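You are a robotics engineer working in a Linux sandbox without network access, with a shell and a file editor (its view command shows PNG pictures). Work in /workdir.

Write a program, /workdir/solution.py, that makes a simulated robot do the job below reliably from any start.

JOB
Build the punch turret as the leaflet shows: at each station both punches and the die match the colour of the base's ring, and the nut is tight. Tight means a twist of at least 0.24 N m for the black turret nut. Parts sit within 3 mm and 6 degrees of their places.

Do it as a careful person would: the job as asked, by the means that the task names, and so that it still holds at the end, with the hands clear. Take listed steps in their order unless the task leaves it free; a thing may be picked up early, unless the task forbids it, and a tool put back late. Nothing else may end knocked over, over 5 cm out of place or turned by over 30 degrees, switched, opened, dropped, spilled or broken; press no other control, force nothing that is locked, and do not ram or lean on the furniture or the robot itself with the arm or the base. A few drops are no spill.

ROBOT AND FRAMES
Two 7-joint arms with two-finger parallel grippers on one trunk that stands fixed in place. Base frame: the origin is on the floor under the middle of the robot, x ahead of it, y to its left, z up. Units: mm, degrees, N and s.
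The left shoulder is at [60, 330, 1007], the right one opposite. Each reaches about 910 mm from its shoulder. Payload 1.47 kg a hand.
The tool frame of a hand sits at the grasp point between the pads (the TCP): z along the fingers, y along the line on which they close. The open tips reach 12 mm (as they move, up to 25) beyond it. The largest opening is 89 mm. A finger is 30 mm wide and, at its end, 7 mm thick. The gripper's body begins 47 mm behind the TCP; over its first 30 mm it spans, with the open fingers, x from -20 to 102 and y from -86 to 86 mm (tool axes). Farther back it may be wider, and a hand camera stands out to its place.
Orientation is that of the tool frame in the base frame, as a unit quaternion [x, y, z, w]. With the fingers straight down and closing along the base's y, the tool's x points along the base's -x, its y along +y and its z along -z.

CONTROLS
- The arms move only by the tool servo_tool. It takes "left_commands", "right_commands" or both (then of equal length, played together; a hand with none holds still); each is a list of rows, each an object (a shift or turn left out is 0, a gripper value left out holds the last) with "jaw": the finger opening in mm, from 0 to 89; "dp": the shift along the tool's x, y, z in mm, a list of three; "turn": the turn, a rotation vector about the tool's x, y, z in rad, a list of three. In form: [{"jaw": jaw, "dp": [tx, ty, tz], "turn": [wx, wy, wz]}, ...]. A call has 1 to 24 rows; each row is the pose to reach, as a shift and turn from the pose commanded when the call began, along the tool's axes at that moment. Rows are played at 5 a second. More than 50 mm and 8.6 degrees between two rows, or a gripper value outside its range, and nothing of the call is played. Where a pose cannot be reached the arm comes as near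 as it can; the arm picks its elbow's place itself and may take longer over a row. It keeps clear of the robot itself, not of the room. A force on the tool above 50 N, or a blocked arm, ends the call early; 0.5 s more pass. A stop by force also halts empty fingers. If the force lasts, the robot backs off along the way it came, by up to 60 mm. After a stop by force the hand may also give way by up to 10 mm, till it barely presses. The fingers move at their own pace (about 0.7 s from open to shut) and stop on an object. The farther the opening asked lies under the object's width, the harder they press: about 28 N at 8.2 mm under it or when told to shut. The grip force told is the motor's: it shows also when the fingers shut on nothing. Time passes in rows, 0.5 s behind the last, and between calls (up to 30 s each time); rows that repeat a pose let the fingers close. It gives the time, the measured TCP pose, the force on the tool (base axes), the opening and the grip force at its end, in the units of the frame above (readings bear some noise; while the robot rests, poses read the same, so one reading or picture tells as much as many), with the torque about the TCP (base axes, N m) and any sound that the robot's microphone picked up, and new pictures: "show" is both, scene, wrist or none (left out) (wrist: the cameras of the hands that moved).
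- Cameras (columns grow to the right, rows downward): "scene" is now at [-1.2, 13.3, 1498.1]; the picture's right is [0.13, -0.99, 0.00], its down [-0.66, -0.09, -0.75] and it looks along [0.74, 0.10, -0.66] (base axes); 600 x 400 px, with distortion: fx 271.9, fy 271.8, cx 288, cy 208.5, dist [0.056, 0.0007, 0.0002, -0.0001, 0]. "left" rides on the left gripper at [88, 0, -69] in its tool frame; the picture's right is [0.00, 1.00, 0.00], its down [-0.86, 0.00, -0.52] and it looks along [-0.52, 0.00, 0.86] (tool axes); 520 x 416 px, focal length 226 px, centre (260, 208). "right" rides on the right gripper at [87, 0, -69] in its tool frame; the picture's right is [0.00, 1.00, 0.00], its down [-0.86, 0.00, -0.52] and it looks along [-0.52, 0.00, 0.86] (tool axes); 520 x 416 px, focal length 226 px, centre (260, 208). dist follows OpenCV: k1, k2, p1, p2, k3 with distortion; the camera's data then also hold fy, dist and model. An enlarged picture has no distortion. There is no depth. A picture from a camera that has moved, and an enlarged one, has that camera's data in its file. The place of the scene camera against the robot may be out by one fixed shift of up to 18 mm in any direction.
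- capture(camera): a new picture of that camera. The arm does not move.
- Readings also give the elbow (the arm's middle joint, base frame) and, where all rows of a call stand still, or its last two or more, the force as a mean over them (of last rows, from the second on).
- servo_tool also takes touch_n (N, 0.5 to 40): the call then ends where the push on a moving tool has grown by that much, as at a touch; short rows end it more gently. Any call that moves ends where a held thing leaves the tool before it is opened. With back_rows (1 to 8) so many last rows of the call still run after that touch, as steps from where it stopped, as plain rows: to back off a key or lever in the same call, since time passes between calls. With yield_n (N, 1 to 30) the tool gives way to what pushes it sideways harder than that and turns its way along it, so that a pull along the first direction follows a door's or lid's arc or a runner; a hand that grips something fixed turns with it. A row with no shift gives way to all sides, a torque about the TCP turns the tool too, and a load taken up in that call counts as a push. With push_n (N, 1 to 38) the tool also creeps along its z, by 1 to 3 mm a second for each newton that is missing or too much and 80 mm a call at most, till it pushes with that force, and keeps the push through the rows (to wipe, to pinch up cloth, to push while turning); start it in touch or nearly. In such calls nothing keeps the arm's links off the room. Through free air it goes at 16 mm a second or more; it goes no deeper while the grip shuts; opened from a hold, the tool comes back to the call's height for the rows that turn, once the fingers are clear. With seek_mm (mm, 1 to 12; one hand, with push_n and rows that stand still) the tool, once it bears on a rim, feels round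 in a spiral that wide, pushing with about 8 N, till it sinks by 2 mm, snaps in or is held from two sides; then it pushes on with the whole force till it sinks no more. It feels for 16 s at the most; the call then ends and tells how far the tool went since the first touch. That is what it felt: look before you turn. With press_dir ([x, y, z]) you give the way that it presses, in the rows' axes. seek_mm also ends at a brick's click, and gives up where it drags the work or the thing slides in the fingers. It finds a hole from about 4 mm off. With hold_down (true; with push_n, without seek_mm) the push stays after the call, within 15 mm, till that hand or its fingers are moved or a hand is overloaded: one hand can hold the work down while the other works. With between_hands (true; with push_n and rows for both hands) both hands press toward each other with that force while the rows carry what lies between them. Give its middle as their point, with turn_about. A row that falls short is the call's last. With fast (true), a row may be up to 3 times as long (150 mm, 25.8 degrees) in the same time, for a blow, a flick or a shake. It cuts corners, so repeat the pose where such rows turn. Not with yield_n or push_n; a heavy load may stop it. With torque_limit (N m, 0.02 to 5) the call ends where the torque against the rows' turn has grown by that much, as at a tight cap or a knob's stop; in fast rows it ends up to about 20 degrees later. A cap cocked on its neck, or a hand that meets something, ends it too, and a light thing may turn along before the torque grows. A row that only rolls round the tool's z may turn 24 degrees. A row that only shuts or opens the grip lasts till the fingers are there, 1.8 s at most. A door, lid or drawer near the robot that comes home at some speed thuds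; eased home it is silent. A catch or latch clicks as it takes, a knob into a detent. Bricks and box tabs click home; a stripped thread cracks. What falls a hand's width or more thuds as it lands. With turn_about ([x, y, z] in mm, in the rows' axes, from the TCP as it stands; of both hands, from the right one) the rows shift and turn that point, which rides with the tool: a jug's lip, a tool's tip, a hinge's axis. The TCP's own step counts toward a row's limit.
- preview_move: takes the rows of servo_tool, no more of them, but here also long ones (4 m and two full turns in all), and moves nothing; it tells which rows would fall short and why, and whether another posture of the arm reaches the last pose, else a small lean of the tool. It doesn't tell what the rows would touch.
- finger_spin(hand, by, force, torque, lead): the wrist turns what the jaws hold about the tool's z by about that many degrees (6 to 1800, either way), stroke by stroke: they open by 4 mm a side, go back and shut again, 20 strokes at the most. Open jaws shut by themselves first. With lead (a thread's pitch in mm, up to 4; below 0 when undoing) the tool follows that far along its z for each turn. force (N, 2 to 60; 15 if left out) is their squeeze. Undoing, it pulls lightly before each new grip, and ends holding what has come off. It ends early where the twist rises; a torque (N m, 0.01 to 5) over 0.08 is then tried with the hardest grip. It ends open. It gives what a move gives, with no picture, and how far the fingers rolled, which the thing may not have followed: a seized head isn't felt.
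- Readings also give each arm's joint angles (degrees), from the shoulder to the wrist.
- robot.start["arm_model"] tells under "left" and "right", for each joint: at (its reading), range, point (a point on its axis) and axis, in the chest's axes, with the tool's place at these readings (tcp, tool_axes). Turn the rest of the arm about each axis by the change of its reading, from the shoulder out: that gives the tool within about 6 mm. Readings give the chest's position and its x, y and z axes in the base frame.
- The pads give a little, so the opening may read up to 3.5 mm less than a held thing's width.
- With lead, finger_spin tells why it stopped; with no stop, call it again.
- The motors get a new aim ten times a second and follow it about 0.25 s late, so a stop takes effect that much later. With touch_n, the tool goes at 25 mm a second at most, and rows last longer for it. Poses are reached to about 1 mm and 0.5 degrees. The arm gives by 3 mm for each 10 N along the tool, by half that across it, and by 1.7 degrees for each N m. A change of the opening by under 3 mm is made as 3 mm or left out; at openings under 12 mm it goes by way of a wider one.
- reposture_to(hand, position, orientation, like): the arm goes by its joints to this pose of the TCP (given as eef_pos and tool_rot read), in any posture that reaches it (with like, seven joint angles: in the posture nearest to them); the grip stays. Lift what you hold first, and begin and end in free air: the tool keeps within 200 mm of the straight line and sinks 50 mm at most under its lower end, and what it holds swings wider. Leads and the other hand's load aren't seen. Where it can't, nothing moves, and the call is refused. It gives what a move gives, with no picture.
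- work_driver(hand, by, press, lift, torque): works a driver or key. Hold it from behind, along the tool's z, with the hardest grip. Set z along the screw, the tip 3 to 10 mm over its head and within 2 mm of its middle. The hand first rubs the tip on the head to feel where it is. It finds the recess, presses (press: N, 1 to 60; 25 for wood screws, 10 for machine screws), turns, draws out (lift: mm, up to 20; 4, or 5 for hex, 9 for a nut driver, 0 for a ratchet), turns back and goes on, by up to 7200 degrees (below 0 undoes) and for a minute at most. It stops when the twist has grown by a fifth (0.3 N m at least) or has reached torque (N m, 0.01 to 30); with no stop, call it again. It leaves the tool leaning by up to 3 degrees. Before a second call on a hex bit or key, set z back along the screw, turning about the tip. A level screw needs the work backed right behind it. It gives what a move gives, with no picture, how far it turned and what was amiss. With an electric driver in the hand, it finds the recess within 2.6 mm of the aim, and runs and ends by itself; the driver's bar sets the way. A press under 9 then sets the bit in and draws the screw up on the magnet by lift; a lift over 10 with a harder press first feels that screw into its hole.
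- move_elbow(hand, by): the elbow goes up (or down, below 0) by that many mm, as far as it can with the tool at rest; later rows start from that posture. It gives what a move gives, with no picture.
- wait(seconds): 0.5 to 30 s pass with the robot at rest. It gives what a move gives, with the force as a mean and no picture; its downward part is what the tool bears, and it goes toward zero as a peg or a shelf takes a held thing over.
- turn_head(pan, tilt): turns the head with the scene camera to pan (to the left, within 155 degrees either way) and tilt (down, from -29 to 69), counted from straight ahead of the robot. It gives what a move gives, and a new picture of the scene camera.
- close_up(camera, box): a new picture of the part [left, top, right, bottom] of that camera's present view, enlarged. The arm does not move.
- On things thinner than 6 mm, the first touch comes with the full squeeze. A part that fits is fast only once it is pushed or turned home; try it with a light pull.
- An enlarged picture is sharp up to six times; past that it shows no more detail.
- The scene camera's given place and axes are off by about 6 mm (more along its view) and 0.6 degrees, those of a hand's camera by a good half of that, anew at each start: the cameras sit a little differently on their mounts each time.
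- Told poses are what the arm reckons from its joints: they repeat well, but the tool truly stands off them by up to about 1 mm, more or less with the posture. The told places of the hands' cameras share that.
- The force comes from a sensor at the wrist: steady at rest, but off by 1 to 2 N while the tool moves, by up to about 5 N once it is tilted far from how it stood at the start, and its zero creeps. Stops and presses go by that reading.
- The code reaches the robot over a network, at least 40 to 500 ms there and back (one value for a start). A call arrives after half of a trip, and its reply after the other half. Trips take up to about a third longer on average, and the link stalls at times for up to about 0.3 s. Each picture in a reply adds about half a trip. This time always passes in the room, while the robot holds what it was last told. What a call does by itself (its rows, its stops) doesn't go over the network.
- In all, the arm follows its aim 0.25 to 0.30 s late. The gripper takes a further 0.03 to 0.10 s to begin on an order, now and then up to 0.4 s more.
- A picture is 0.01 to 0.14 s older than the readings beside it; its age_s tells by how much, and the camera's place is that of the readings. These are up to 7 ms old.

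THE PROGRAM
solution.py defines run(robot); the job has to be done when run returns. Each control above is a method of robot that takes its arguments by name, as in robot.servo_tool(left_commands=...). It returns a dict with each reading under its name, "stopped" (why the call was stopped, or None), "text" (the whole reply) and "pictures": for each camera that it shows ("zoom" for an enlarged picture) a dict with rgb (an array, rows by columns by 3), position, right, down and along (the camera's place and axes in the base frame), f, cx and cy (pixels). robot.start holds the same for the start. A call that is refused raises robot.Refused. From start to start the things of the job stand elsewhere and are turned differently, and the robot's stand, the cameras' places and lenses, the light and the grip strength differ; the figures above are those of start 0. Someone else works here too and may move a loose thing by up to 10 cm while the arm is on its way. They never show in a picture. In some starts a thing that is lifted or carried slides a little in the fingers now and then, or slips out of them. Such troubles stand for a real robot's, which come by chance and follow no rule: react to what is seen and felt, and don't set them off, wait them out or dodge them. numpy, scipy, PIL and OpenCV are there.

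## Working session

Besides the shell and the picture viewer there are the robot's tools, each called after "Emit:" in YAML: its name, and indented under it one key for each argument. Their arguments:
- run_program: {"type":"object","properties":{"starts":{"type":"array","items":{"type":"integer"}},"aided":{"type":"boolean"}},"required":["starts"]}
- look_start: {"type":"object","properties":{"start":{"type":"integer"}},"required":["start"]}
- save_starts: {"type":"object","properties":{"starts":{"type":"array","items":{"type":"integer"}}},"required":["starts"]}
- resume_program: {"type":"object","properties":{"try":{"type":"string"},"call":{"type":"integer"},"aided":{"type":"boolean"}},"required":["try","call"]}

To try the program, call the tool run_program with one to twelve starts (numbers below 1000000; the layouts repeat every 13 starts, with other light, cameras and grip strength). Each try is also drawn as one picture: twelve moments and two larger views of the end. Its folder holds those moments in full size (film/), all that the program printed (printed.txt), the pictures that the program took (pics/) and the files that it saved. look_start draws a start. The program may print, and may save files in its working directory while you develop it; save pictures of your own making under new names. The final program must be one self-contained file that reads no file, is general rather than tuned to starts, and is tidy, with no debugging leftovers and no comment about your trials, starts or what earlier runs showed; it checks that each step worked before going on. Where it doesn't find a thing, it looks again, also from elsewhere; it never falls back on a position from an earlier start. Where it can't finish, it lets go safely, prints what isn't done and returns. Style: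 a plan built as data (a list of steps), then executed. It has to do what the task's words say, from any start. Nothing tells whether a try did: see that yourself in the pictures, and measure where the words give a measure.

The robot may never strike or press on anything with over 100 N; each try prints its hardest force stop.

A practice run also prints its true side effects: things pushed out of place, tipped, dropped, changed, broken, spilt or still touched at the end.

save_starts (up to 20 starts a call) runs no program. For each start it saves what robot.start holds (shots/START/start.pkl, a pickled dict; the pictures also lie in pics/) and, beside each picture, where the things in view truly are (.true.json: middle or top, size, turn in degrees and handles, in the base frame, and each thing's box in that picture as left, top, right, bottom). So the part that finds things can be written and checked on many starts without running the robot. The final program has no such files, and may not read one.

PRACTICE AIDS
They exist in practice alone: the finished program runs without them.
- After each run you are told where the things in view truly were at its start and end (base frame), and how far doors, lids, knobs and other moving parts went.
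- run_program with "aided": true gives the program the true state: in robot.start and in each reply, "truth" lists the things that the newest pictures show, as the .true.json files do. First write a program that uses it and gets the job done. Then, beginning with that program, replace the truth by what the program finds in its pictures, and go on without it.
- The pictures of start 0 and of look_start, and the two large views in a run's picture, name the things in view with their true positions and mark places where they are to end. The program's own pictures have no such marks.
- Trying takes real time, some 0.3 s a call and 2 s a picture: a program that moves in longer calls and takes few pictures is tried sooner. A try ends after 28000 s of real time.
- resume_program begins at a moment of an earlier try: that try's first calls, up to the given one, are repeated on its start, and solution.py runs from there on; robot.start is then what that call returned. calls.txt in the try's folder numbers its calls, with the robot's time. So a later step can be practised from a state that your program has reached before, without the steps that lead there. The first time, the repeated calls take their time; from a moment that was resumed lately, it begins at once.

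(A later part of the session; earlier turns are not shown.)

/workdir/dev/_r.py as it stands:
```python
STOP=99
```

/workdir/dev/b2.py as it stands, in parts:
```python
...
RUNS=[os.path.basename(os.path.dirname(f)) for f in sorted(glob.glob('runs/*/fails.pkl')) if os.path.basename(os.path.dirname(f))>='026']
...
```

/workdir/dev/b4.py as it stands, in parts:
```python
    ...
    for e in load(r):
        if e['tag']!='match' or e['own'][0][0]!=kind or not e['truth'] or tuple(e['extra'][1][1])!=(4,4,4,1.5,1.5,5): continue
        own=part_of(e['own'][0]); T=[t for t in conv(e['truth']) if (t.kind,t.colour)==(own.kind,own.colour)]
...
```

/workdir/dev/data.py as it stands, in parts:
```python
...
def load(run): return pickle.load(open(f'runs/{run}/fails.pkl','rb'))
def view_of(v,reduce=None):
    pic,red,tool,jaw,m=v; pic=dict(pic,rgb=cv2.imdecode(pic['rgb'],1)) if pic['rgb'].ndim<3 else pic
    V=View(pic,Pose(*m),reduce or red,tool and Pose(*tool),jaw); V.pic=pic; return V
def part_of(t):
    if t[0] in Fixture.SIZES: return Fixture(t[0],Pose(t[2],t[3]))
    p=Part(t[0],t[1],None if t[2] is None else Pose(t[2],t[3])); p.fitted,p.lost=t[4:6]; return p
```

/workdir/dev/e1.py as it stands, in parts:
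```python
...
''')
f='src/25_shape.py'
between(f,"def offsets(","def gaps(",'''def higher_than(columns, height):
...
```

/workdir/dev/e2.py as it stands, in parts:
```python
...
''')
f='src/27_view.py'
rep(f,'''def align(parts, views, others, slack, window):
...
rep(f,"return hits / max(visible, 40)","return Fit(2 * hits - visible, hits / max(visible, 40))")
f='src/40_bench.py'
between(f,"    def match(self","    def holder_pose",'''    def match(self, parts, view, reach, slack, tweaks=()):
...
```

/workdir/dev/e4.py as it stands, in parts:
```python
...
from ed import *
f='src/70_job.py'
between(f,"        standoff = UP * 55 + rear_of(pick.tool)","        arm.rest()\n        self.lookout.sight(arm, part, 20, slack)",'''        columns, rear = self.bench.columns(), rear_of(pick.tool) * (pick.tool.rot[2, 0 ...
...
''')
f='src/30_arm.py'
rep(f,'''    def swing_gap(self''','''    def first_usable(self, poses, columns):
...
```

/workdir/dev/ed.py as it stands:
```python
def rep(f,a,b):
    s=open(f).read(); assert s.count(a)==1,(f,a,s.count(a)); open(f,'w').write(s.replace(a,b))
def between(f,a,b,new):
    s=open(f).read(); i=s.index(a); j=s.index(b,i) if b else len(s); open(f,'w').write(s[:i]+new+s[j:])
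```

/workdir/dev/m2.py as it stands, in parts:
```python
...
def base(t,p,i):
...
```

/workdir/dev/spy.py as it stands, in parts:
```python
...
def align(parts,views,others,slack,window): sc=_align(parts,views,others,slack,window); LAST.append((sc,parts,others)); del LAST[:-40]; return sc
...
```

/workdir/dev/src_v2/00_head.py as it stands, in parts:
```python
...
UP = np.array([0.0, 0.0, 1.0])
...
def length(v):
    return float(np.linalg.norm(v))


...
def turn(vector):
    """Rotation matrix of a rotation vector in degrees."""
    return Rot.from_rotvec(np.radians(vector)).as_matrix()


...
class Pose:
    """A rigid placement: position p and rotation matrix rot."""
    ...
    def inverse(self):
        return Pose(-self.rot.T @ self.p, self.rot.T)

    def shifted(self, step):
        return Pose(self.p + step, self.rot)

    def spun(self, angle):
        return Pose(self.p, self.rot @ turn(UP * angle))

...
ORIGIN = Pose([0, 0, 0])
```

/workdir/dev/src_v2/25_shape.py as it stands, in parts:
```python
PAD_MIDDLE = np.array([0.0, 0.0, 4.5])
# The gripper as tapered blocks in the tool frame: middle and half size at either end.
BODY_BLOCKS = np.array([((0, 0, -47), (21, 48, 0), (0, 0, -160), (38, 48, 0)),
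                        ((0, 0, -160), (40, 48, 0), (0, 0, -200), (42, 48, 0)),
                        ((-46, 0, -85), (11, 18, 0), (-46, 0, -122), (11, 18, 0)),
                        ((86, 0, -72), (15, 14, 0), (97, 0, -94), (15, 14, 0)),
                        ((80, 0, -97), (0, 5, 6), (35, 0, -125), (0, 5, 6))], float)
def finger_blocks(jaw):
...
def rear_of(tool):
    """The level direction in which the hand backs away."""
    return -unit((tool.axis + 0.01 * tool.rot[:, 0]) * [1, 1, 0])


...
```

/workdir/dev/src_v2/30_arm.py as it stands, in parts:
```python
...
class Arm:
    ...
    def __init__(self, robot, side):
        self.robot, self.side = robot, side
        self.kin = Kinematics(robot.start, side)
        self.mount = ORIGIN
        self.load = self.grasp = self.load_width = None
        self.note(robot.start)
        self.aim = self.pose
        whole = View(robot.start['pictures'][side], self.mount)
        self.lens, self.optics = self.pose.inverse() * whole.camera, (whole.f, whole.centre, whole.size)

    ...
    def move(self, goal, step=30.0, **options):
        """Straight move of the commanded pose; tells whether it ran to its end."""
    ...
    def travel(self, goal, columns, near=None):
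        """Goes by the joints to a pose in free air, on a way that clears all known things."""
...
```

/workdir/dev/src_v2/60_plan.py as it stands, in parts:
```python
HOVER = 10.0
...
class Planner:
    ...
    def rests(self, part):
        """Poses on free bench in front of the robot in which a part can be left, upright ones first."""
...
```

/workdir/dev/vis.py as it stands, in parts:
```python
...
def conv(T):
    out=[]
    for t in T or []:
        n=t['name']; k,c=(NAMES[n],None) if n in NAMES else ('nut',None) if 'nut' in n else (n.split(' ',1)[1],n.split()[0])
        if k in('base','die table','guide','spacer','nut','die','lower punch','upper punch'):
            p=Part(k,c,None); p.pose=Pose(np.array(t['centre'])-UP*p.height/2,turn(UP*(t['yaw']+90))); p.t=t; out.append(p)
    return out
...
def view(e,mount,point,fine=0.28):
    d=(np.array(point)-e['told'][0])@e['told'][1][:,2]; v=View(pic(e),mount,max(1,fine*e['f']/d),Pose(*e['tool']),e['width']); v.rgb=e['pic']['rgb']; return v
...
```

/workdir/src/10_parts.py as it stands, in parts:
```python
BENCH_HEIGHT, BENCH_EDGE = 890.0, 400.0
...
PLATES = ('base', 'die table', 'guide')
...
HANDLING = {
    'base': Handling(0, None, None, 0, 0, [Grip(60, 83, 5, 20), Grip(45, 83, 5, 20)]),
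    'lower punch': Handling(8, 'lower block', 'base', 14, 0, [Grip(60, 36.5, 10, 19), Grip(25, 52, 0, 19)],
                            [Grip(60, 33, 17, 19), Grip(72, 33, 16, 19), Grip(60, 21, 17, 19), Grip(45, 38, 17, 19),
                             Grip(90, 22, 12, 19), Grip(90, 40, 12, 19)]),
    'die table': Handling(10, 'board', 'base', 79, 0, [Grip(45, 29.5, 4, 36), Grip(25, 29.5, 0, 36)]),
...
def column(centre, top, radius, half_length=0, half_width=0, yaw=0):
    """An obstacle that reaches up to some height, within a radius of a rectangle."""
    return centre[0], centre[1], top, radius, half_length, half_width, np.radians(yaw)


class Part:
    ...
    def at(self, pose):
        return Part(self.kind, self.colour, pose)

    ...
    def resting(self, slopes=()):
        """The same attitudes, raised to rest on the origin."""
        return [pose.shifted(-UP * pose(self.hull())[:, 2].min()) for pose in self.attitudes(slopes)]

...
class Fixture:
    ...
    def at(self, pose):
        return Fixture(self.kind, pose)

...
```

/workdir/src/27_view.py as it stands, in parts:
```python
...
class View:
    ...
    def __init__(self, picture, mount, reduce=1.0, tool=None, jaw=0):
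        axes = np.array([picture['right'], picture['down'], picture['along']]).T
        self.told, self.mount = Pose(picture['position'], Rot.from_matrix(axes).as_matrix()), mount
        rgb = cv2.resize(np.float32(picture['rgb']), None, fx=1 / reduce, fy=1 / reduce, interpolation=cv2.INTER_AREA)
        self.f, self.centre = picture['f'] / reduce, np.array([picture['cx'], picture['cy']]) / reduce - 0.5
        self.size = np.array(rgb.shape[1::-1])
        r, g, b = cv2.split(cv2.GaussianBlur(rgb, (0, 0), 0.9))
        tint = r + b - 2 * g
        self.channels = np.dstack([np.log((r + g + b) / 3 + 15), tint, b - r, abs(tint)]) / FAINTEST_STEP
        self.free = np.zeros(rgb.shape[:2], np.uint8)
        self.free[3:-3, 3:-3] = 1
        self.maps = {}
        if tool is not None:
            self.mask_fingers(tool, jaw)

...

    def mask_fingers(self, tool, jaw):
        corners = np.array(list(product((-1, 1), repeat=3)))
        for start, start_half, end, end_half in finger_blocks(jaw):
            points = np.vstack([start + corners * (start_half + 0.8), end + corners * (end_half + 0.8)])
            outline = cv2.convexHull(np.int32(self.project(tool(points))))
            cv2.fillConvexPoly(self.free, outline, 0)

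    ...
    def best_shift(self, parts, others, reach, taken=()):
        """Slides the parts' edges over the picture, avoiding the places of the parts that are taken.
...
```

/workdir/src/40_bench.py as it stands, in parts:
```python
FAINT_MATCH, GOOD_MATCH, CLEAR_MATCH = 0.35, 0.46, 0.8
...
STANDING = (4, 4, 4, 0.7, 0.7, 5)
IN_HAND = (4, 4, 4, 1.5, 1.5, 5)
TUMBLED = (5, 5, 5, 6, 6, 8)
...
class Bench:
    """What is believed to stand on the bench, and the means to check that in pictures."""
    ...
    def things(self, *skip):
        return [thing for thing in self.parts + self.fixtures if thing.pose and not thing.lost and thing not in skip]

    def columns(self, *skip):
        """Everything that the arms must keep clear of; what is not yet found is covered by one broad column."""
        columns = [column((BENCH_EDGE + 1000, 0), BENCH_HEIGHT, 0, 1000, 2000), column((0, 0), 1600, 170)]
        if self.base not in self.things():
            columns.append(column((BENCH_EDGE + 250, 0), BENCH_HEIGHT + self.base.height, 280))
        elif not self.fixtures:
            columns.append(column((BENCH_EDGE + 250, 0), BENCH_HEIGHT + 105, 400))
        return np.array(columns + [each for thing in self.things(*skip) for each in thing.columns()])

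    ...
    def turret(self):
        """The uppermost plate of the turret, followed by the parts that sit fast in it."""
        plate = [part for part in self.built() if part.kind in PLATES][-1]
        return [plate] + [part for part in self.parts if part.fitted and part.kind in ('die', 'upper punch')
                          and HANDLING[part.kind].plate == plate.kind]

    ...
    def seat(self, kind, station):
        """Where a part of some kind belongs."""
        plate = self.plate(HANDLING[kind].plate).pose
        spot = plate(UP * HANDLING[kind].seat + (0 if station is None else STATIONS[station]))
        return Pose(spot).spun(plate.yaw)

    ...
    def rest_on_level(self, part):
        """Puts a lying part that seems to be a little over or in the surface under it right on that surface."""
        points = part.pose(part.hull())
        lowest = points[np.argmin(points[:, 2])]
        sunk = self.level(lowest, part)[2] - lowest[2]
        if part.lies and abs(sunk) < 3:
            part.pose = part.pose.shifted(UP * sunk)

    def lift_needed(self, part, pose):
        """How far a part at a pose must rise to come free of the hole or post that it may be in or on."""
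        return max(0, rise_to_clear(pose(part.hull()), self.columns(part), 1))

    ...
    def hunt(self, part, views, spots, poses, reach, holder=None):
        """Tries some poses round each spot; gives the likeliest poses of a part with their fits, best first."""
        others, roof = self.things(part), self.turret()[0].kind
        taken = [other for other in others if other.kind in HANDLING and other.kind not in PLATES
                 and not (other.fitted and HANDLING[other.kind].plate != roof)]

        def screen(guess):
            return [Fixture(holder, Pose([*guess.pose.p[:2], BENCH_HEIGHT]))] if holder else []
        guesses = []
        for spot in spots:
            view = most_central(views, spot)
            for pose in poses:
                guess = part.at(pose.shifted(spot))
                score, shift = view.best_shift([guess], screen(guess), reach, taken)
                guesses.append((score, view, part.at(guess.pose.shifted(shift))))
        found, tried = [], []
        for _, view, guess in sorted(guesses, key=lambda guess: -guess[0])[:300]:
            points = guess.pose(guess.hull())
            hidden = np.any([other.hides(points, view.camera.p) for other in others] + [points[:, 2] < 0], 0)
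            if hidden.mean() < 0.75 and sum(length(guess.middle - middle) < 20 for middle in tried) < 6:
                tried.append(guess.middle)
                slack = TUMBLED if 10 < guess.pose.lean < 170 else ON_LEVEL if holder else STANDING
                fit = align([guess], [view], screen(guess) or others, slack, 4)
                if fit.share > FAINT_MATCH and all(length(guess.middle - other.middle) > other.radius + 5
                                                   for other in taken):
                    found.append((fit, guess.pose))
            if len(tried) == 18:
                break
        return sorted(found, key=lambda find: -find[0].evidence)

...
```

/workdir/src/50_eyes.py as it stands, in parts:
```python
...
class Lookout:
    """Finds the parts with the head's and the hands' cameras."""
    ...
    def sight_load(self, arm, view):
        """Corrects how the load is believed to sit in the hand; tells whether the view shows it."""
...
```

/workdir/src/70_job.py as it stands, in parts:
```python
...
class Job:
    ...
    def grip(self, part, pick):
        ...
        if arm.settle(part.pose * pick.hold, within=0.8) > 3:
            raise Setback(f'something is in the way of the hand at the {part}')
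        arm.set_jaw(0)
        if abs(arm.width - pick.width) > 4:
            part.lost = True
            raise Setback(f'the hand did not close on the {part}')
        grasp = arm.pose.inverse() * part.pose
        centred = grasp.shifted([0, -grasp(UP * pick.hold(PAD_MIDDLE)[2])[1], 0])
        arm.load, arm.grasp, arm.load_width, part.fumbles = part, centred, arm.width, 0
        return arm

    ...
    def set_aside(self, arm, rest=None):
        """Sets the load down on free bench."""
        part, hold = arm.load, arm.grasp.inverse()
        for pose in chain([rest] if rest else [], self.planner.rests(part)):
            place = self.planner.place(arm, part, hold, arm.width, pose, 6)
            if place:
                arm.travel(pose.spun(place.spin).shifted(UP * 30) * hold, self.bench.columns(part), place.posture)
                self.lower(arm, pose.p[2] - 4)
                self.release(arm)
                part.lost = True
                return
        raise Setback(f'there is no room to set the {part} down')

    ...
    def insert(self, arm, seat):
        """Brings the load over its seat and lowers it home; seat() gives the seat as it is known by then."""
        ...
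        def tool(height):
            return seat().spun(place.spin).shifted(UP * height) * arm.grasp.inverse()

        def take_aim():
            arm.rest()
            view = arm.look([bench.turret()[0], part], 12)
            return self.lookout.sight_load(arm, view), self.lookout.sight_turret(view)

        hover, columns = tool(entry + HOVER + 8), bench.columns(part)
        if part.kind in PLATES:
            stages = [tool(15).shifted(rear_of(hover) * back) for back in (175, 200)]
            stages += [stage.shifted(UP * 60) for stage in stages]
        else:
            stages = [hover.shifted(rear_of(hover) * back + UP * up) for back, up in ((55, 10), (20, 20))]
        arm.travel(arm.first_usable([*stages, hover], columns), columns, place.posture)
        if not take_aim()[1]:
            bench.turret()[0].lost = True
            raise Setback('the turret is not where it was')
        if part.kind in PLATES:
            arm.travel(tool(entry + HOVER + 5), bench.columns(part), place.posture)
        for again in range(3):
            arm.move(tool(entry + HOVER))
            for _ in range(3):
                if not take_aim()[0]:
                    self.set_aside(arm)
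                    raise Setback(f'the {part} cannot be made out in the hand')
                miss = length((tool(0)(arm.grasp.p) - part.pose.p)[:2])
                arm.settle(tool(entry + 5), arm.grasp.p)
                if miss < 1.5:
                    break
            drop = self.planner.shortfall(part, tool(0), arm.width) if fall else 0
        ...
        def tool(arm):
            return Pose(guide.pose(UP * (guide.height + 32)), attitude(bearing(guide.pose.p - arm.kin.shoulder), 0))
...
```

View /workdir/dev/a.png

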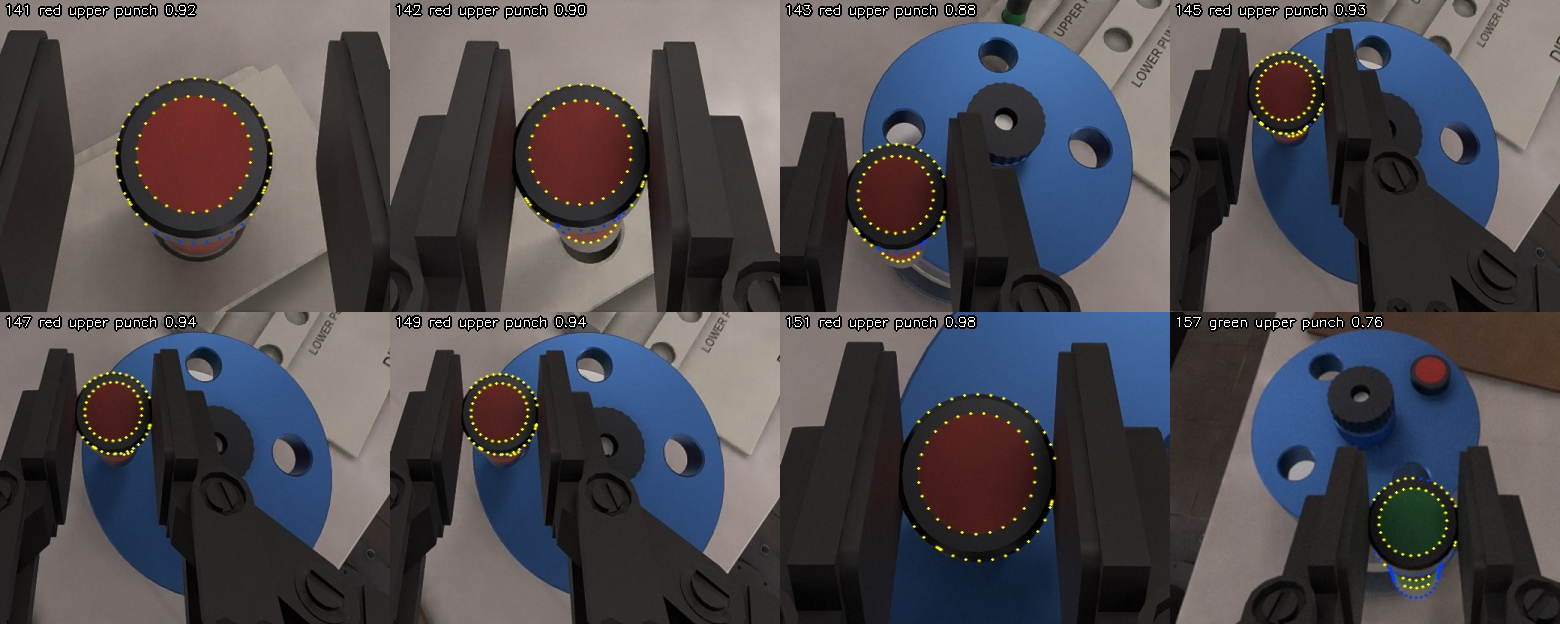

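```bash
cd /workdir; for r in runs/028_start*; do echo "### $r"; grep -E "lean([1-9]|0\.[89])|tilt[1-9]|alt[0-9]|NO|SETBACK|weak|confirm|relay|shove" $r/log.txt | grep -v "hunt #.* guide" | cut -c1-150 | head -42; done
```

```text
### runs/028_start10
  weak stock die table Fit(evidence=np.float64(10.167140751379634), share=np.float64(0.5142676494085537))
  weak stock spacer Fit(evidence=np.float64(31.376986778077708), share=np.float64(0.5790985622825973))
  weak stock nut Fit(evidence=np.float64(11.26589403524541), share=np.float64(0.587468743273068))
  [19] #100 green lower punch 0.71/66  d [ 0.1 -0.3  0.7] lean1.3  err[-1.8  0.8 -1.4] tilt1
  [24] #111 green lower punch 0.71/51  d [-0.2 -0.6  1. ] lean0.6  err[-1.4  0.7 -0.8] tilt1
  [62] #243 die table 0.66/76  d [-0.1 -0.2 -0.5] lean0.2 yaw-3.2 err[ 0.7  1.3 -1. ] tilt1 dyaw-0.2
  [63] #243 base 0.00/0 NO d [0. 0. 0.] lean0.1 yaw-3.4 err[ 1.2 -0.2  0. ] tilt0 dyaw-0.4
  [64] #248 die table 0.66/46  d [-0.2  0.4 -0.2] lean0.8 yaw-3.6 err[ 1.3  1.6 -1.2] tilt0 dyaw-0.6
  [65] #253 base 0.00/0 NO d [0. 0. 0.] lean0.1 yaw-3.4 err[ 1.2 -0.2  0. ] tilt0 dyaw-0.4
  [74] #278 green die 0.99/141  d [-0.4  0.1  0.5] lean0.3  err[-1.7  1.5 -0.2] tilt1
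  [107] #396 spacer 0.95/185  d [0.6 3.  0.6] lean0.8  err[2.  0.8 0.6] tilt0
  [108] #399 spacer 1.00/190  d [ 0. -0.  0.] lean0.8  err[2.  0.7 0.6] tilt0
  [110] #412 spacer 0.95/123  d [-0.   0.1 -0.3] lean0.1  err[ 1.3  0.5 -0.6] tilt1
  [112] #415 spacer 0.90/110  d [0.1 0.3 0.4] lean0.3  err[1.6 0.7 0.2] tilt1
  [123] #452 die table 0.00/0 NO d [0. 0. 0.] lean0.1 yaw-3.6 err[ 1.8 -0.5 -0.2] tilt0 dyaw-0.6
  [126] #465 die table 0.00/0 NO d [0. 0. 0.] lean0.1 yaw-3.6 err[ 1.8 -0.5 -0.2] tilt0 dyaw-0.6
  [142] #531 red upper punch 0.90/85  d [ 2.9 -0.4 -0.8] lean1.6  err[ 3.5  0.6 -1.6] tilt1
  [143] #540 red upper punch 0.88/80  d [-0.   0.1  0.6] lean0.3  err[ 3.3 -0.7 -1. ] tilt2
  [145] #543 red upper punch 0.93/88  d [ 1.6 -2.8 -0.2] lean2.1  err[ 3.7 -2.  -1.2] tilt2
  [147] #549 red upper punch 0.94/89  d [-1.1 -2.1 -0.2] lean1.3  err[ 3.6 -2.8 -1.4] tilt3
  [149] #556 red upper punch 0.94/90  d [ 0.3 -0.3 -0.2] lean0.2  err[ 3.3 -3.1 -1.7] tilt4
  [151] #560 red upper punch 0.98/90  d [-0.3  0.9  1.1] lean0.3  err[ 1.3 -0.3 -0.5] tilt1
  [161] #590 green upper punch 0.93/80  d [-0.2 -0.5 -0.3] lean0.4  err[-1.7  2.  -1.1] tilt1
  [166] #608 green upper punch 0.92/86  d [ 2.1  1.5 -0.2] lean1.7  err[ 2.4  1.7 -1.5] tilt0
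  [167] #616 green upper punch 0.89/80  d [ 0.4  0.2 -0.2] lean0.1  err[ 2.7 -1.  -1.2] tilt2
  [169] #619 green upper punch 0.83/68  d [ 0.4 -0.  -0.2] lean0.1  err[ 2.8 -0.6 -1.2] tilt2
  [176] #644 red upper punch 0.83/94  d [-0.   0.5  0. ] lean0.8  err[-0.4  1.8 -1.1] tilt1
### runs/028_start11
  [11] #56 base 0.98/623  d [14.9 13.9  3.3] lean0.8 yaw-28.4 err[14.7 14.   3.3] tilt0 dyaw0.6
  weak stock die table Fit(evidence=np.float64(34.57659301549069), share=np.float64(0.5479301167104665))
  weak stock spacer Fit(evidence=np.float64(29.79213004536797), share=np.float64(0.5749495544952482))
  weak stock nut Fit(evidence=np.float64(9.42949741979271), share=np.float64(0.5731277997030206))
  [61] #244 die table 0.66/71  d [ 0.3 -0.3 -0.5] lean0.3 yaw-4.1 err[ 0.9 -0.3 -0.1] tilt1 dyaw-0.1
  [62] #244 base 0.00/0 NO d [0. 0. 0.] lean0.1 yaw-4.5 err[ 1.1 -1.   0.1] tilt0 dyaw-0.5
  [65] #260 base 0.00/0 NO d [0. 0. 0.] lean0.1 yaw-4.5 err[ 1.1 -1.   0.1] tilt0 dyaw-0.5
  [84] #323 green die 0.99/142  d [ 0.4 -0.   0.1] lean0.3  err[1.8 0.1 0.9] tilt1
SETBACK #342 t523 the red die slipped out of the right hand
  confirm True [ 517. -253.  910.] lean0 dir48 err[-0.8  0.2  0.7] tilt0
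  [98] #380 red die 0.98/138  d [-0.5 -0.4 -1.1] lean0.4  err[-0.3  0.2  0.5] tilt2
  [100] #386 red die 0.99/141  d [ 0.4 -0.1 -0.4] lean1.6  err[ 0.5  0.4 -0.5] tilt0
  [103] #398 red die 0.00/-164 NO d [19.5 -6.5  0. ] lean0.0  err[ -1.5 -59.4   0. ] tilt0
SETBACK #398 t633 the red die is not where it was
  confirm True [ 542. -144.  912.] lean3 dir135 err[ 0.3 -0.9  2.6] tilt0
  [107] #419 red die 0.99/162  d [ 2.2 -0.4 -3.4] lean2.8  err[ 2.5 -1.4 -0.8] tilt0
  [108] #422 red die 0.99/166  d [-0.4  0.4  0.9] lean2.6  err[ 2.2 -1.1  0.1] tilt0
  [109] #426 red die 0.99/141  d [ 0.3  0.3 -0.1] lean2.0  err[ 1.5 -1.   0.2] tilt0
  [110] #436 red die 0.99/140  d [0.8 0.2 0.3] lean0.3  err[ 0.5 -1.5 -0.2] tilt2
  [112] #439 red die 0.99/141  d [ 0.1  0.2 -0. ] lean0.6  err[ 0.8 -1.8  0.5] tilt2
  [114] #443 red die 0.99/141  d [-0.1  0.3  0.3] lean0.2  err[ 0.  -1.6  0.3] tilt1
  [122] #472 spacer 0.95/119  d [0.3 0.  0.3] lean0.3  err[ 2.2 -0.5  0.9] tilt1
  [133] #512 die table 0.00/0 NO d [0. 0. 0.] lean0.1 yaw-4.2 err[ 1.4 -0.8  0.2] tilt0 dyaw-0.2
  [135] #522 die table 0.00/0 NO d [0. 0. 0.] lean0.1 yaw-4.2 err[ 1.4 -0.8  0.2] tilt0 dyaw-0.2
  [153] #601 guide 0.21/-40 NO d [-0.6 -0.2 -0. ] lean0.1 yaw-3.7 err[ 0.1 -0.3 -0.7] tilt0 dyaw0.3
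SETBACK #601 t1096 the turret is not where it was
  confirm False
SETBACK #633 t1147 the left arm was stopped: stopped (left hand): the force on the tool passed its limit at 50 N (the readings are from after the stop
  confirm False
SETBACK #658 t1188 the left arm was stopped: stopped (left hand): the force on the tool passed its limit at 50 N (the readings are from after the stop
  confirm False
SETBACK #683 t1228 the left arm was stopped: stopped (left hand): the force on the tool passed its limit at 50 N (the readings are from after the stop
  confirm False
SETBACK #708 t1267 the left arm was stopped: stopped (left hand): the force on the tool passed its limit at 50 N (the readings are from after the stop
SETBACK #710 t1271 there is no room to set the red upper punch down
### runs/028_start8
  weak stock base Fit(evidence=np.float64(77.2477098864274), share=np.float64(0.5466723053565771))
  weak stock die table Fit(evidence=np.float64(27.717983331150435), share=np.float64(0.5382927458462441))
  weak stock spacer Fit(evidence=np.float64(36.55020960762326), share=np.float64(0.5923338740222285))
  weak stock nut Fit(evidence=np.float64(8.402807308439577), share=np.float64(0.5652460118614414))
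  [52] #218 red lower punch 0.73/54  d [ 0. -0. -1.] lean0.4  err[-0.5  1.6  1.5] tilt1
  [59] #242 die table 0.68/84  d [-0.1  0.2 -0. ] lean0.7 yaw-1.1 err[-0.7  1.  -0.2] tilt1 dyaw-0.1
  [60] #247 die table 0.53/14  d [ 0.5 -0.6  0.2] lean0.2 yaw-4.9 err[-0.2  0.3  0.4] tilt1 dyaw0.1
  [62] #252 die table 0.60/46  d [-0.   0.1 -0.5] lean0.1 yaw-3.6 err[-0.8  1.4  0. ] tilt1 dyaw0.4
  [63] #252 base 0.00/0 NO d [0. 0. 0.] lean0.0 yaw-3.7 err[-0.3  0.5  0.2] tilt0 dyaw0.3
  [64] #257 die table 0.64/39  d [-0.6 -0.3 -0.6] lean1.0 yaw-4.3 err[-1.2  1.1 -1.4] tilt0 dyaw-0.3
  [65] #261 die table 0.66/44  d [ 0.2  0.3 -0.7] lean1.6 yaw-3.9 err[-0.5  1.5 -2. ] tilt0 dyaw0.1
  [66] #266 base 0.00/0 NO d [0. 0. 0.] lean0.0 yaw-3.7 err[-0.3  0.5  0.2] tilt0 dyaw0.3
SETBACK #313 t466 the green die slipped out of the left hand
  confirm True [462.  79. 902.] lean0 dir-52 err[-1.1  1.1  1.1] tilt0
  [86] #340 green die 0.99/141  d [ 0.2 -0.7 -0. ] lean0.6  err[-0.   1.1  0.1] tilt1
  [91] #361 green die 0.99/146  d [-0.  -0.1  0.8] lean0.4  err[-0.7  0.7  0.5] tilt1
  [109] #426 red die 0.98/139  d [ 0.4  0.4 -0.9] lean0.2  err[-0.1  1.3  0.6] tilt2
  [111] #434 red die 0.99/141  d [-0.   0.1  0.5] lean0.5  err[-0.5  1.4  0.9] tilt2
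  [115] #447 spacer 0.06/-146 NO d [12.6  4.7  0.2] lean0.1  err[ 33.1 -33.8   1.3] tilt0
SETBACK #447 t657 the spacer is not where it was
  confirm True [831. 295. 922.] lean0 dir179 err[-0.5  1.2  0.5] tilt0
  [122] #481 spacer 0.94/119  d [ 0.3 -0.3 -0.6] lean0.3  err[0.5 0.7 0.5] tilt1
  [131] #510 guide 0.71/94  d [ 0.1 -0.5 -0.6] lean0.9 yaw-2.6 err[-1.2  0.9  0.2] tilt1 dyaw0.4
  [132] #516 guide 0.66/72  d [-0.   0.2  0.5] lean0.1 yaw-4.4 err[-1.3  0.5  0.7] tilt1 dyaw-0.4
  [134] #522 guide 0.69/85  d [ 0.1 -0.  -0.4] lean0.4 yaw-3.3 err[-0.6  0.7  0.1] tilt1 dyaw-0.3
  [135] #522 die table 0.00/0 NO d [0. 0. 0.] lean0.1 yaw-3.2 err[-0.3  0.7  0. ] tilt0 dyaw-0.2
  [137] #535 die table 0.00/0 NO d [0. 0. 0.] lean0.1 yaw-3.2 err[-0.3  0.7  0. ] tilt0 dyaw-0.2
### runs/028_start9
  weak stock die table Fit(evidence=np.float64(18.25581912859394), share=np.float64(0.5249465051496985))
  weak stock spacer Fit(evidence=np.float64(37.96717557610839), share=np.float64(0.594926933090866))
  weak stock nut Fit(evidence=np.float64(5.23823824303868), share=np.float64(0.5403912090775496))
SETBACK #169 t216 the red lower punch slipped out of the right hand
  confirm True [ 554. -249.  954.] lean1 dir-158 err[-0.8 -0.5  0.6] tilt0
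  [68] #282 die table 0.64/73  d [-0.4  0.1  0.5] lean1.0 yaw-3.7 err[ 1.1  0.9 -0.3] tilt0 dyaw0.3
  [69] #282 base 0.00/0 NO d [0. 0. 0.] lean0.1 yaw-4.4 err[ 1.2  1.2 -0.4] tilt0 dyaw0.6
  [70] #287 die table 0.62/37 alt2(vs11)  d [ 0.2  0.  -2.3] lean2.8 yaw-3.8 err[ 0.8  1.  -3.3] tilt0 dyaw0.2
  [71] #291 die table 0.69/58  d [-0.1 -0.4 -0.2] lean2.0 yaw-4.3 err[ 1.2  0.6 -3.3] tilt0 dyaw-0.3
  [72] #296 base 0.00/0 NO d [0. 0. 0.] lean0.1 yaw-4.4 err[ 1.2  1.2 -0.4] tilt0 dyaw0.6
  [117] #460 spacer 0.90/108  d [-1.4  0.9 -1.5] lean0.2  err[ 1.2  1.5 -0.6] tilt1
  [119] #463 spacer 0.81/84  d [ 0.1  0.  -0.3] lean0.3  err[ 0.6  0.9 -1.1] tilt1
  [121] #468 spacer 1.00/40  d [ 0.2 -0.1 -0.1] lean0.1  err[ 0.5  1.3 -0.3] tilt1
  [129] #497 guide 0.73/111  d [ 0.1 -0.2  0.5] lean0.5 yaw-4.6 err[ 0.9  0.7 -0.7] tilt1 dyaw-0.6
  [130] #497 die table 0.00/0 NO d [0. 0. 0.] lean0.2 yaw-4.3 err[ 1.4  0.5 -1. ] tilt0 dyaw-0.3
  [131] #502 guide 0.74/118  d [-0.2  0.1 -0.1] lean0.9 yaw-4.2 err[ 1.3  0.4 -1.4] tilt1 dyaw-0.2
  [132] #507 die table 0.00/0 NO d [0. 0. 0.] lean0.2 yaw-4.3 err[ 1.4  0.5 -1. ] tilt0 dyaw-0.3
  [148] #577 red upper punch 0.99/89  d [-1.6  1.1 -0.2] lean0.2  err[-2.5 -0.2 -0.9] tilt1
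  [149] #587 red upper punch 0.99/88  d [-0.  -0.4  0. ] lean0.4  err[-2.1  0.2 -1.3] tilt1
  [150] #587 guide 0.29/-22 NO d [-2.5 -0.9  0. ] lean0.1 yaw-3.5 err[-1.6  0.6 -0.5] tilt0 dyaw0.5
SETBACK #587 t891 the turret is not where it was
  [151] #591 red upper punch 0.99/89  d [-0.2 -0.3  0.2] lean0.4  err[-1.6  0.8 -0.4] tilt1
  confirm False
  confirm False
SETBACK #699 t1056 the guide is nowhere to be seen
  confirm False
  confirm False
SETBACK #804 t1220 the guide is nowhere to be seen
  confirm False
  confirm False
SETBACK #909 t1377 the guide is nowhere to be seen
  confirm False
  confirm False
SETBACK #1014 t1534 the guide is nowhere to be seen
SETBACK #1017 t1541 there is no room to set the red upper punch down
```

```bash
cd /workdir; cat > dev/_e.py <<'E'
import sys; sys.path.insert(0,'dev')
from ed import *
rep('src/25_shape.py','''BODY_BLOCKS = np.array([((0, 0, -47), (21, 48, 0), (0, 0, -160), (38, 48, 0)),
''','''BODY_BLOCKS = np.array([((0, 0, -47), (21, 48, 0), (0, 0, -80), (26, 48, 0)),
                        ((0, 0, -80), (26, 48, 0), (0, 0, -160), (38, 48, 0)),
''')
rep('src/27_view.py','self.mask_fingers(tool, jaw)','self.mask_hand(tool, jaw)')
rep('src/27_view.py','def mask_fingers(','def mask_hand(')
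rep('src/27_view.py','in finger_blocks(jaw):','in (*finger_blocks(jaw), BODY_BLOCKS[0]):')
rep('src/40_bench.py','IN_HAND = (4, 4, 4, 1.5, 1.5, 5)','IN_HAND = (4, 4, 4, 0.6, 0.6, 5)')
rep('src/40_bench.py','''        if self.base not in self.things():
            columns.append(column((BENCH_EDGE + 250, 0), BENCH_HEIGHT + self.base.height, 280))''','''        if self.turret()[0] not in self.things():
            columns.append(column((BENCH_EDGE + 250, 0), BENCH_HEIGHT + self.base.height + 6, 280))''')
rep('src/40_bench.py','''        taken = [other for other in others if other.kind in HANDLING and other.kind not in PLATES
                 and not (other.fitted and HANDLING[other.kind].plate != roof)]''','''        taken = [other for other in others if other.kind in HANDLING and not {part.kind, other.kind} & set(PLATES)
                 and not (other.fitted and HANDLING[other.kind].plate != roof)]''')
rep('src/40_bench.py','''        """Puts a lying part that seems to be a little over or in the surface under it right on that surface."""
''','''        """Sets a part that seems nearly upright, or nearly to lie on the surface under it, exactly so."""
        if part.pose.lean < 4:
            part.pose = Pose(part.middle - UP * part.height / 2).spun(part.pose.yaw)
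''')
rep('src/30_arm.py','self.load = self.grasp = self.load_width = None','self.load = self.grasp = self.load_width = self.taken_from = None')
rep('src/70_job.py','''        arm.load, arm.grasp, arm.load_width, part.fumbles = part, centred, arm.width, 0
''','''        arm.load, arm.grasp, arm.load_width, arm.taken_from = part, centred, arm.width, part.pose
        part.fumbles = 0
''')
rep('src/70_job.py','''        """Sets the load down on free bench."""
        part, hold = arm.load, arm.grasp.inverse()
        for pose in chain([rest] if rest else [], self.planner.rests(part)):
            place = self.planner.place(arm, part, hold, arm.width, pose, 6)
            if place:
                arm.travel(pose.spun(place.spin).shifted(UP * 30) * hold, self.bench.columns(part), place.posture)
''','''        """Sets the load down on free bench, or else where it was taken from."""
        part, hold = arm.load, arm.grasp.inverse()
        for pose in chain([rest] if rest else [], self.planner.rests(part), [arm.taken_from]):
            place = self.planner.place(arm, part, hold, arm.width, pose, 6)
            if place:
                above = pose.spun(place.spin).shifted(UP * (self.bench.lift_needed(part, pose) + 30))
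                arm.travel(above * hold, self.bench.columns(part), place.posture)
''')
rep('src/70_job.py','''        if part.kind in PLATES:
            stages = [tool(15).shifted(rear_of(hover) * back) for back in (175, 200)]
            stages += [stage.shifted(UP * 60) for stage in stages]
        else:
            stages = [hover.shifted(rear_of(hover) * back + UP * up) for back, up in ((55, 10), (20, 20))]
''','''        rear = rear_of(hover)
        if part.kind in PLATES:
            stages = [tool(up).shifted(rear * back) for up, back in product((15, 75), (175, 200))]
        else:
            overreach = max(0, (bench.base.pose.p - seat().p) @ rear) * (rear + UP / 2)
            stages = [hover.shifted(overreach + rear * back + UP * up) for back, up in ((55, 10), (20, 20))]
''')
rep('src/70_job.py','''            arm.travel(tool(entry + HOVER + 5), bench.columns(part), place.posture)
''','''            arm.travel(tool(entry + HOVER + 5), bench.columns(part), place.posture)
        else:
            arm.move(tool(part.pose.p[2] - seat().p[2]))
''')
rep('dev/b4.py','(4,4,4,1.5,1.5,5)','IN_HAND and tuple(e["extra"][1][1])!=(4,4,4,1.5,1.5,5)')
E
python3 dev/_e.py; sh dev/mk.sh dev/spy.py dev/_r.py; cat dev/b6.py dev/b8.py; head -20 dev/data.py
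```

```text
"""replay of all logged matches"""
from b2 import *
import collections
R=collections.defaultdict(list); B=Bench(); _al=G['align']; last=[]
def al(*a): f=_al(*a); last.append(f); return f
G['align']=al
for r in sys.argv[1:] or RUNS:
    for e in load(r):
        if e['tag']!='match': continue
        own=[part_of(p) for p in e['extra'][0]]; v=view_of(e['views'][0]); B.parts=[part_of(p) for i,p in enumerate(e['parts']) if i not in e['idx']]; B.fixtures=[part_of(p) for p in e['fixtures']]
        reach,slack=e['extra'][1][:2]; last.clear(); ok=B.match(own,view_of(e['views'][0]),reach,slack); p=own[0]
        T=[t for t in conv(e['truth']) if (t.kind,t.colour)==(p.kind,p.colour)]; t=min(T,key=lambda t:length(t.middle-p.middle)) if T else p
        er=p.middle-t.middle; R[p.kind].append((last[0].share,np.ravel(e['extra'][3])[-1],length(er[:2]),er[2]))
        if last[0].share<.6 or p.kind!='base' and (abs(er[2])>3 or length(er[:2])>2.5): print(r,e['no'],p,'new %.2f old %.2f'%R[p.kind][-1][:2],er.round(1),getattr(t,'t',{}).get('tilt'))
for k,a in R.items(): a=np.array(a); print(k,len(a),'new',np.percentile(a[:,0],[5,20,50]),'old',np.percentile(a[:,1],[5,20,50]),'xy',np.percentile(a[:,2],[50,90]),'z',np.percentile(a[:,3],[10,50,90]))
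"""replay of logged hunts: run [no...]"""
from b2 import *
import time
B=Bench(); ims=[]; r=sys.argv[1]; want=[int(a) for a in sys.argv[2:]]
for e in load(r):
    if e['tag']!='hunt' or want and e['no'] not in want: continue
    B.parts=[part_of(p) for p in e['parts']]; B.base=B.parts[0]; B.fixtures=[part_of(p) for p in e['fixtures']]; part=B.parts[e['idx'][0]]; V=[view_of(v) for v in e['views']]; spots,reach=e['extra']
    poses=part.attitudes(range(-60,61,15)) if len(spots)==1 else part.resting((0,) if len(V)>1 else (0,-25,25,-60))
    B.leaflet=B.fixtures[-1]; spots=[s if s[2]<1000 or len(spots)==1 or length((s-B.base.pose.p)[:2])<60 else B.level(s) for s in spots]
    if len(V)>1 and not want: continue
    t0=time.time(); F=B.hunt(part,V,spots,poses,reach)
    T=[t for t in conv(e['truth']) if (t.kind,t.colour)==(part.kind,part.colour)]
    def tag(b): d=min([length(t.middle-part.at(b).middle) for t in T]+[999]); return 'TRUE' if d<8 else ''
    print(e['no'],part,len(spots),f'{time.time()-t0:.0f}s',[(round(float(a.share),2),int(a.evidence),np.int32(part.at(b).middle.round()).tolist(),round(b.lean),tag(b)) for a,b in F[:3]],flush=True)
    g=part.at(F[0][1] if F else part.pose); v=most_central(V,g.middle); v.rgb=v.pic['rgb']; ims.append(draw(v,[g],B.things(part),str(e['no'])))
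sheet(ims[:12],4,1)
import sys,pickle,glob; sys.path.insert(0,'dev')
from vis import *
def load(run): return pickle.load(open(f'runs/{run}/fails.pkl','rb'))
def view_of(v,reduce=None):
    pic,red,tool,jaw,m=v; pic=dict(pic,rgb=cv2.imdecode(pic['rgb'],1)) if pic['rgb'].ndim<3 else pic
    V=View(pic,Pose(*m),reduce or red,tool and Pose(*tool),jaw); V.pic=pic; return V
def part_of(t):
    if t[0] in Fixture.SIZES: return Fixture(t[0],Pose(t[2],t[3]))
    p=Part(t[0],t[1],None if t[2] is None else Pose(t[2],t[3])); p.fitted,p.lost=t[4:6]; return p
```

```bash
cd /workdir; python3 - <<'E'
import sys; sys.path.insert(0,'dev')
from ed import *
rep('dev/b8.py',"else part.resting((0,) if","else part.resting(() if part.fitted else (0,) if")
rep('dev/b8.py',"spots=[s if s[2]<1000 or","spots=[s if part.fitted or s[2]<1000 or")
E
python3 dev/b8.py 028_start9 152 154 155 157 158 159; python3 dev/b4.py 'upper punch' 'lower punch' 2>&1 | awk 'NR%7==0' | cut -c1-170; python3 dev/sim.py q 9 11 3 2>&1 | tail
```

```text
152 guide 9 1s [(0.74, 121, [580, 96, 1077], 0, 'TRUE'), (0.6, 53, [580, 96, 1077], 0, 'TRUE'), (0.51, 7, [580, 96, 1077], 0, 'TRUE')]
154 guide 1 1s [(0.71, 104, [581, 95, 1077], 0, 'TRUE'), (0.68, 88, [581, 95, 1077], 0, 'TRUE'), (0.5, 0, [581, 95, 1077], 0, 'TRUE')]
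155 guide 1 1s [(0.68, 90, [580, 96, 1077], 0, 'TRUE'), (0.54, 19, [580, 95, 1076], 3, 'TRUE'), (0.37, -66, [578, 96, 1074], 9, 'TRUE')]
157 guide 1 1s [(0.7, 102, [580, 96, 1078], 1, 'TRUE'), (0.7, 99, [580, 96, 1077], 1, 'TRUE'), (0.5, 1, [580, 95, 1076], 4, 'TRUE')]
158 guide 1 1s [(0.72, 112, [580, 95, 1076], 0, 'TRUE'), (0.71, 107, [580, 95, 1076], 0, 'TRUE'), (0.51, 6, [580, 95, 1077], 0, 'TRUE')]
159 guide 9 1s []
3 235 0.2 0.1 0 | 0.2 0.3 0 | 0.2 0.6 0 | 10.0 -0.8 6 | 9.4 -0.8 6 | 13.2 -0.5 8 | 16.3 0.6 10 | 6.0 -1.3 3
3 259 0.2 -0.0 0 | 0.2 0.2 0 | 0.2 0.5 0 | 10.0 -0.7 6 | 6.9 -0.5 4 | 13.2 -0.1 8 | 16.4 0.7 10 | 6.2 -1.2 4
0 161 0.2 -0.9 0 | 0.1 -0.7 0 | 0.2 -0.4 0 | 0.1 -0.8 0 | 8.9 -2.3 5 | 7.8 0.6 5 | 16.8 -1.1 10 | 5.3 -1.8 3
1 151 0.0 -0.7 0 | 0.0 -0.6 0 | 0.1 -0.3 0 | 0.1 -0.9 0 | 8.2 -0.6 5 | 6.8 -0.4 4 | 16.2 1.1 10 | 5.3 -0.9 3
8 163 0.3 -0.9 0 | 0.3 -0.7 0 | 0.3 -0.4 0 | 11.4 -2.2 6 | 7.5 -1.8 4 | 0.3 -0.6 0 | 16.6 -0.4 10 | 6.9 -2.7 4
8 178 0.1 -0.3 0 | 0.2 -0.1 0 | 0.4 0.1 0 | 0.1 -0.5 0 | 8.4 -1.4 5 | 7.5 0.4 5 | 16.7 -0.6 10 | 5.9 0.0 4
9 151 0.0 -0.3 0 | 0.0 -0.1 0 | 0.1 0.2 0 | 0.0 -0.2 0 | 8.1 -0.2 5 | 6.6 -0.0 4 | 16.2 1.4 10 | 5.9 -0.0 4
3 32 0.1 0.5 0 | 0.2 1.0 0 | 0.2 1.0 0 | 0.1 0.7 0 | 0.1 -0.4 0 | 0.1 1.4 0 | 0.4 -5.0 2 | 0.2 5.6 1
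3 56 0.2 -0.9 0 | 0.2 -0.4 0 | 0.2 -0.4 0 | 0.2 -0.7 0 | 0.2 -1.6 1 | 0.2 -0.1 0 | 0.4 -3.5 1 | 0.7 -7.0 2
4 18 0.2 -1.3 0 | 0.1 -0.7 0 | 0.4 -2.4 0 | 0.4 -2.6 0 | 0.4 -2.1 0 | 0.3 -2.0 0 | 0.1 1.9 1 | 0.3 -3.9 1
4 35 0.1 0.4 0 | 0.1 1.0 0 | 0.1 0.1 0 | 0.1 -0.2 0 | 0.2 -0.9 0 | 0.1 1.7 0 | 8.7 14.2 10 | 0.4 10.0 3
4 76 0.2 0.9 0 | 0.2 1.5 0 | 0.2 1.5 0 | 0.2 1.2 0 | 0.2 -0.3 0 | 0.1 2.3 1 | 12.6 7.7 10 | 0.1 7.0 2
0 32 0.1 -0.2 0 | 0.1 0.3 0 | 0.1 1.4 0 | 0.1 -0.7 0 | 0.2 -0.1 0 | 0.1 0.7 0 | 0.4 -3.3 1 | 0.8 12.8 3
0 50 0.1 0.3 0 | 0.1 0.8 0 | 6.3 6.5 6 | 6.2 7.4 6 | 6.7 3.3 5 | 0.1 1.3 0 | 7.1 -0.6 4 | 7.2 -2.5 4
1 28 0.1 0.1 0 | 0.1 0.5 0 | 0.1 1.2 0 | 0.1 -0.4 0 | 0.1 -0.2 0 | 0.0 1.6 0 | 0.4 -4.2 1 | 0.1 4.7 1
1 43 0.2 0.1 0 | 0.2 0.6 0 | 0.2 1.4 0 | 0.2 0.4 0 | 0.2 -0.9 0 | 0.2 1.3 0 | NO 9.0 7.5 10 | 12.0 13.3 12
8 22 0.1 0.3 0 | 0.1 0.9 0 | 0.1 0.9 0 | 0.1 0.6 0 | 0.1 -0.7 0 | 0.1 1.3 0 | 0.8 -5.0 2 | 0.2 7.3 2
8 40 0.1 1.3 0 | 0.1 1.8 0 | 0.1 1.8 0 | 0.1 1.6 0 | 0.1 0.3 0 | 0.0 1.7 0 | 11.1 10.9 10 | 0.1 6.4 2
9 19 0.2 -0.8 0 | 0.1 -0.2 0 | 0.2 -1.1 0 | 0.2 -1.3 0 | 0.2 -1.8 0 | 0.1 0.4 0 | 0.2 -6.6 2 | 0.1 6.2 2
9 34 0.0 -0.2 0 | 0.0 0.3 0 | 0.0 1.3 0 | 0.0 0.0 0 | 0.1 -1.3 0 | 0.2 0.9 0 | NO 9.0 7.4 10 | 0.5 5.9 2
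9 56 0.1 0.2 0 | 0.1 0.7 0 | 0.1 0.0 0 | 0.1 -0.1 0 | 8.2 0.2 5 | 0.1 1.2 0 | 11.6 8.5 10 | 18.4 5.7 13
start 9 [652.  86. 890.] -6.000000000000001
fit the guide                 ['l t-45 h-27 c6.0', 'h-33 d0'] {'jump 0.8'} 10 [236, 236, 236, 236, 236, 282, 282] 1s
start 11 [593.  94. 890.] -29.000000000000004
lower punch at the far right  ['r t-60 h0 c11.4', 'h102 d0']  9 [216, 184, 152, 119] 1s
start 3 [645.  85. 890.] 17.0
```

```bash
cd /workdir; cat > dev/c1.py <<'E'
"""in-hand variants"""
from b2 import *
import types,sys
B=Bench()
def cases(kind,every):
  out=[]
  for r in RUNS:
    for e in load(r):
        if e['tag']!='match' or e['own'][0][0]!=kind or not e['truth'] or tuple(e['extra'][1][1][:3])!=(4,4,4) or e['extra'][1][0]!=7: continue
        own=part_of(e['own'][0]); T=[t for t in conv(e['truth']) if (t.kind,t.colour)==(own.kind,own.colour)]
        if not T: continue
        t=min(T,key=lambda t:length(t.middle-own.middle))
        if t.t['tilt']>0 or length(t.middle-own.middle)>40: continue
        if kind in PLATES: t.pose=Pose(t.pose.p).spun(own.pose.yaw)
        out.append((e,t))
  return out[::every]
def match(parts,view,reach,slack,slips,loose,gain,clear):
    others=B.things(*parts)
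    def best_of(changes,slack):
        starts=[]
        for change in changes:
            copies=[part.at(change*part.pose) for part in parts]; score,shift=view.best_shift(copies,others,reach,[]); starts.append((score,[c.at(c.pose.shifted(shift)) for c in copies]))
        return max(((align(c,[view],others,slack,2.5),c) for _,c in sorted(starts,key=lambda s:-s[0])[:8]),key=lambda t:t[0])
    fit,moved=best_of([ORIGIN],slack)
    if fit.share<clear:
        s=best_of(slips,loose)
        if s[0].evidence>fit.evidence+gain: fit,moved=s
    if fit.share>=GOOD_MATCH: parts[0].pose=moved[0].pose
    return fit.share>=GOOD_MATCH
kind,every=sys.argv[1],int(sys.argv[2]); C=cases(kind,every)
SL=((0,0),(0,4),(0,10),(0,20),(3,0),(-3,0),(6,0),(-6,0),(12,3),(-12,3))
for nom,lo,gain,clear in eval(sys.argv[3]):
    B.match=lambda p,v,r,s,sl:match(p,v,r,(4,4,4,nom,nom,5),sl,(4,4,4,lo,lo,5),gain,clear); rows=[]
    for e,t in C:
        v=view_of(e['views'][0]); B.parts=[part_of(p) for i,p in enumerate(e['parts']) if i not in e['idx']]; B.fixtures=[part_of(p) for p in e['fixtures']]
        t=t.at(t.pose); s,d=v.best_shift([t],B.things(),3.5); t.pose=t.pose.shifted(d); align([t],[v],B.things(),(2,2,.3,.1,.1,1),2); true=t.pose; tool=Pose(*e['views'][0][2]); row=[]
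        for ang,sl in SL:
            if sl>t.height/2 or kind=='upper punch' and sl>4: row.append((0,0)); continue
            pads=tool(PAD_MIDDLE); p=t.at(Pose(pads,turn(tool.rot[:,1]*ang))*Pose(-pads+UP*sl)*true); arm=types.SimpleNamespace(load=p,pose=tool)
            for it in range(4 if (ang,sl)==(0,0) else 2): ok=Lookout(None,B,[]).sight_load(arm,v)
            row.append((length((p.pose.p-true.p)[:2]) if ok else 99,abs(p.pose.p[2]-true.p[2])))
        rows.append(row)
    R=np.array(rows); print(kind,len(C),(nom,lo,gain,clear),'xy90',np.percentile(R[...,0],85,0).round(1),'bad',(R[...,0]>2.5).sum(0),'z>3',(R[...,1]>3).sum(0),flush=True)
E
(timeout 550 python3 dev/c1.py 'lower punch' 9 '[(1.5,1.5,20,.8),(.6,3,20,.8),(.8,3,10,.9)]' &  timeout 550 python3 dev/c1.py 'upper punch' 5 '[(1.5,1.5,20,.8),(.6,3,20,.8),(.8,3,10,.9)]'; wait)
```

```text
upper punch 8 (1.5, 1.5, 20, 0.8) xy90 [ 0.7  0.7  0.   0.   7.3  3.3 11.6  4.9 18.8 14.9] bad [0 0 0 0 8 2 8 2 8 3] z>3 [0 0 0 0 0 0 0 0 0 0]
upper punch 8 (0.6, 3, 20, 0.8) xy90 [ 0.7  0.7  0.   0.   7.   4.3 11.5 11.1 19.9 12. ] bad [0 0 0 0 8 2 8 5 8 3] z>3 [0 0 0 0 0 0 0 0 0 0]
upper punch 8 (0.8, 3, 10, 0.9) xy90 [ 0.8  0.7  0.   0.   7.2  4.1 11.6 11.1 19.7 11.8] bad [0 0 0 0 5 2 6 5 7 3] z>3 [0 0 0 0 0 0 0 0 0 0]
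lower punch 11 (1.5, 1.5, 20, 0.8) xy90 [0.5 0.4 0.5 0.4 0.5 0.5 0.5 0.4 0.5 0.4] bad [0 0 0 0 0 1 1 0 0 0] z>3 [0 0 1 1 1 0 2 1 0 1]
lower punch 11 (0.6, 3, 20, 0.8) xy90 [0.4 0.4 0.4 0.4 0.6 0.5 0.5 0.4 0.5 0.4] bad [0 0 0 0 0 0 1 0 0 0] z>3 [0 0 1 1 1 1 2 1 1 1]
lower punch 11 (0.8, 3, 10, 0.9) xy90 [0.4 0.4 0.4 0.4 0.5 0.5 0.4 0.4 0.5 0.4] bad [0 0 0 0 0 0 0 0 0 0] z>3 [0 0 1 1 1 1 1 1 1 1]
```

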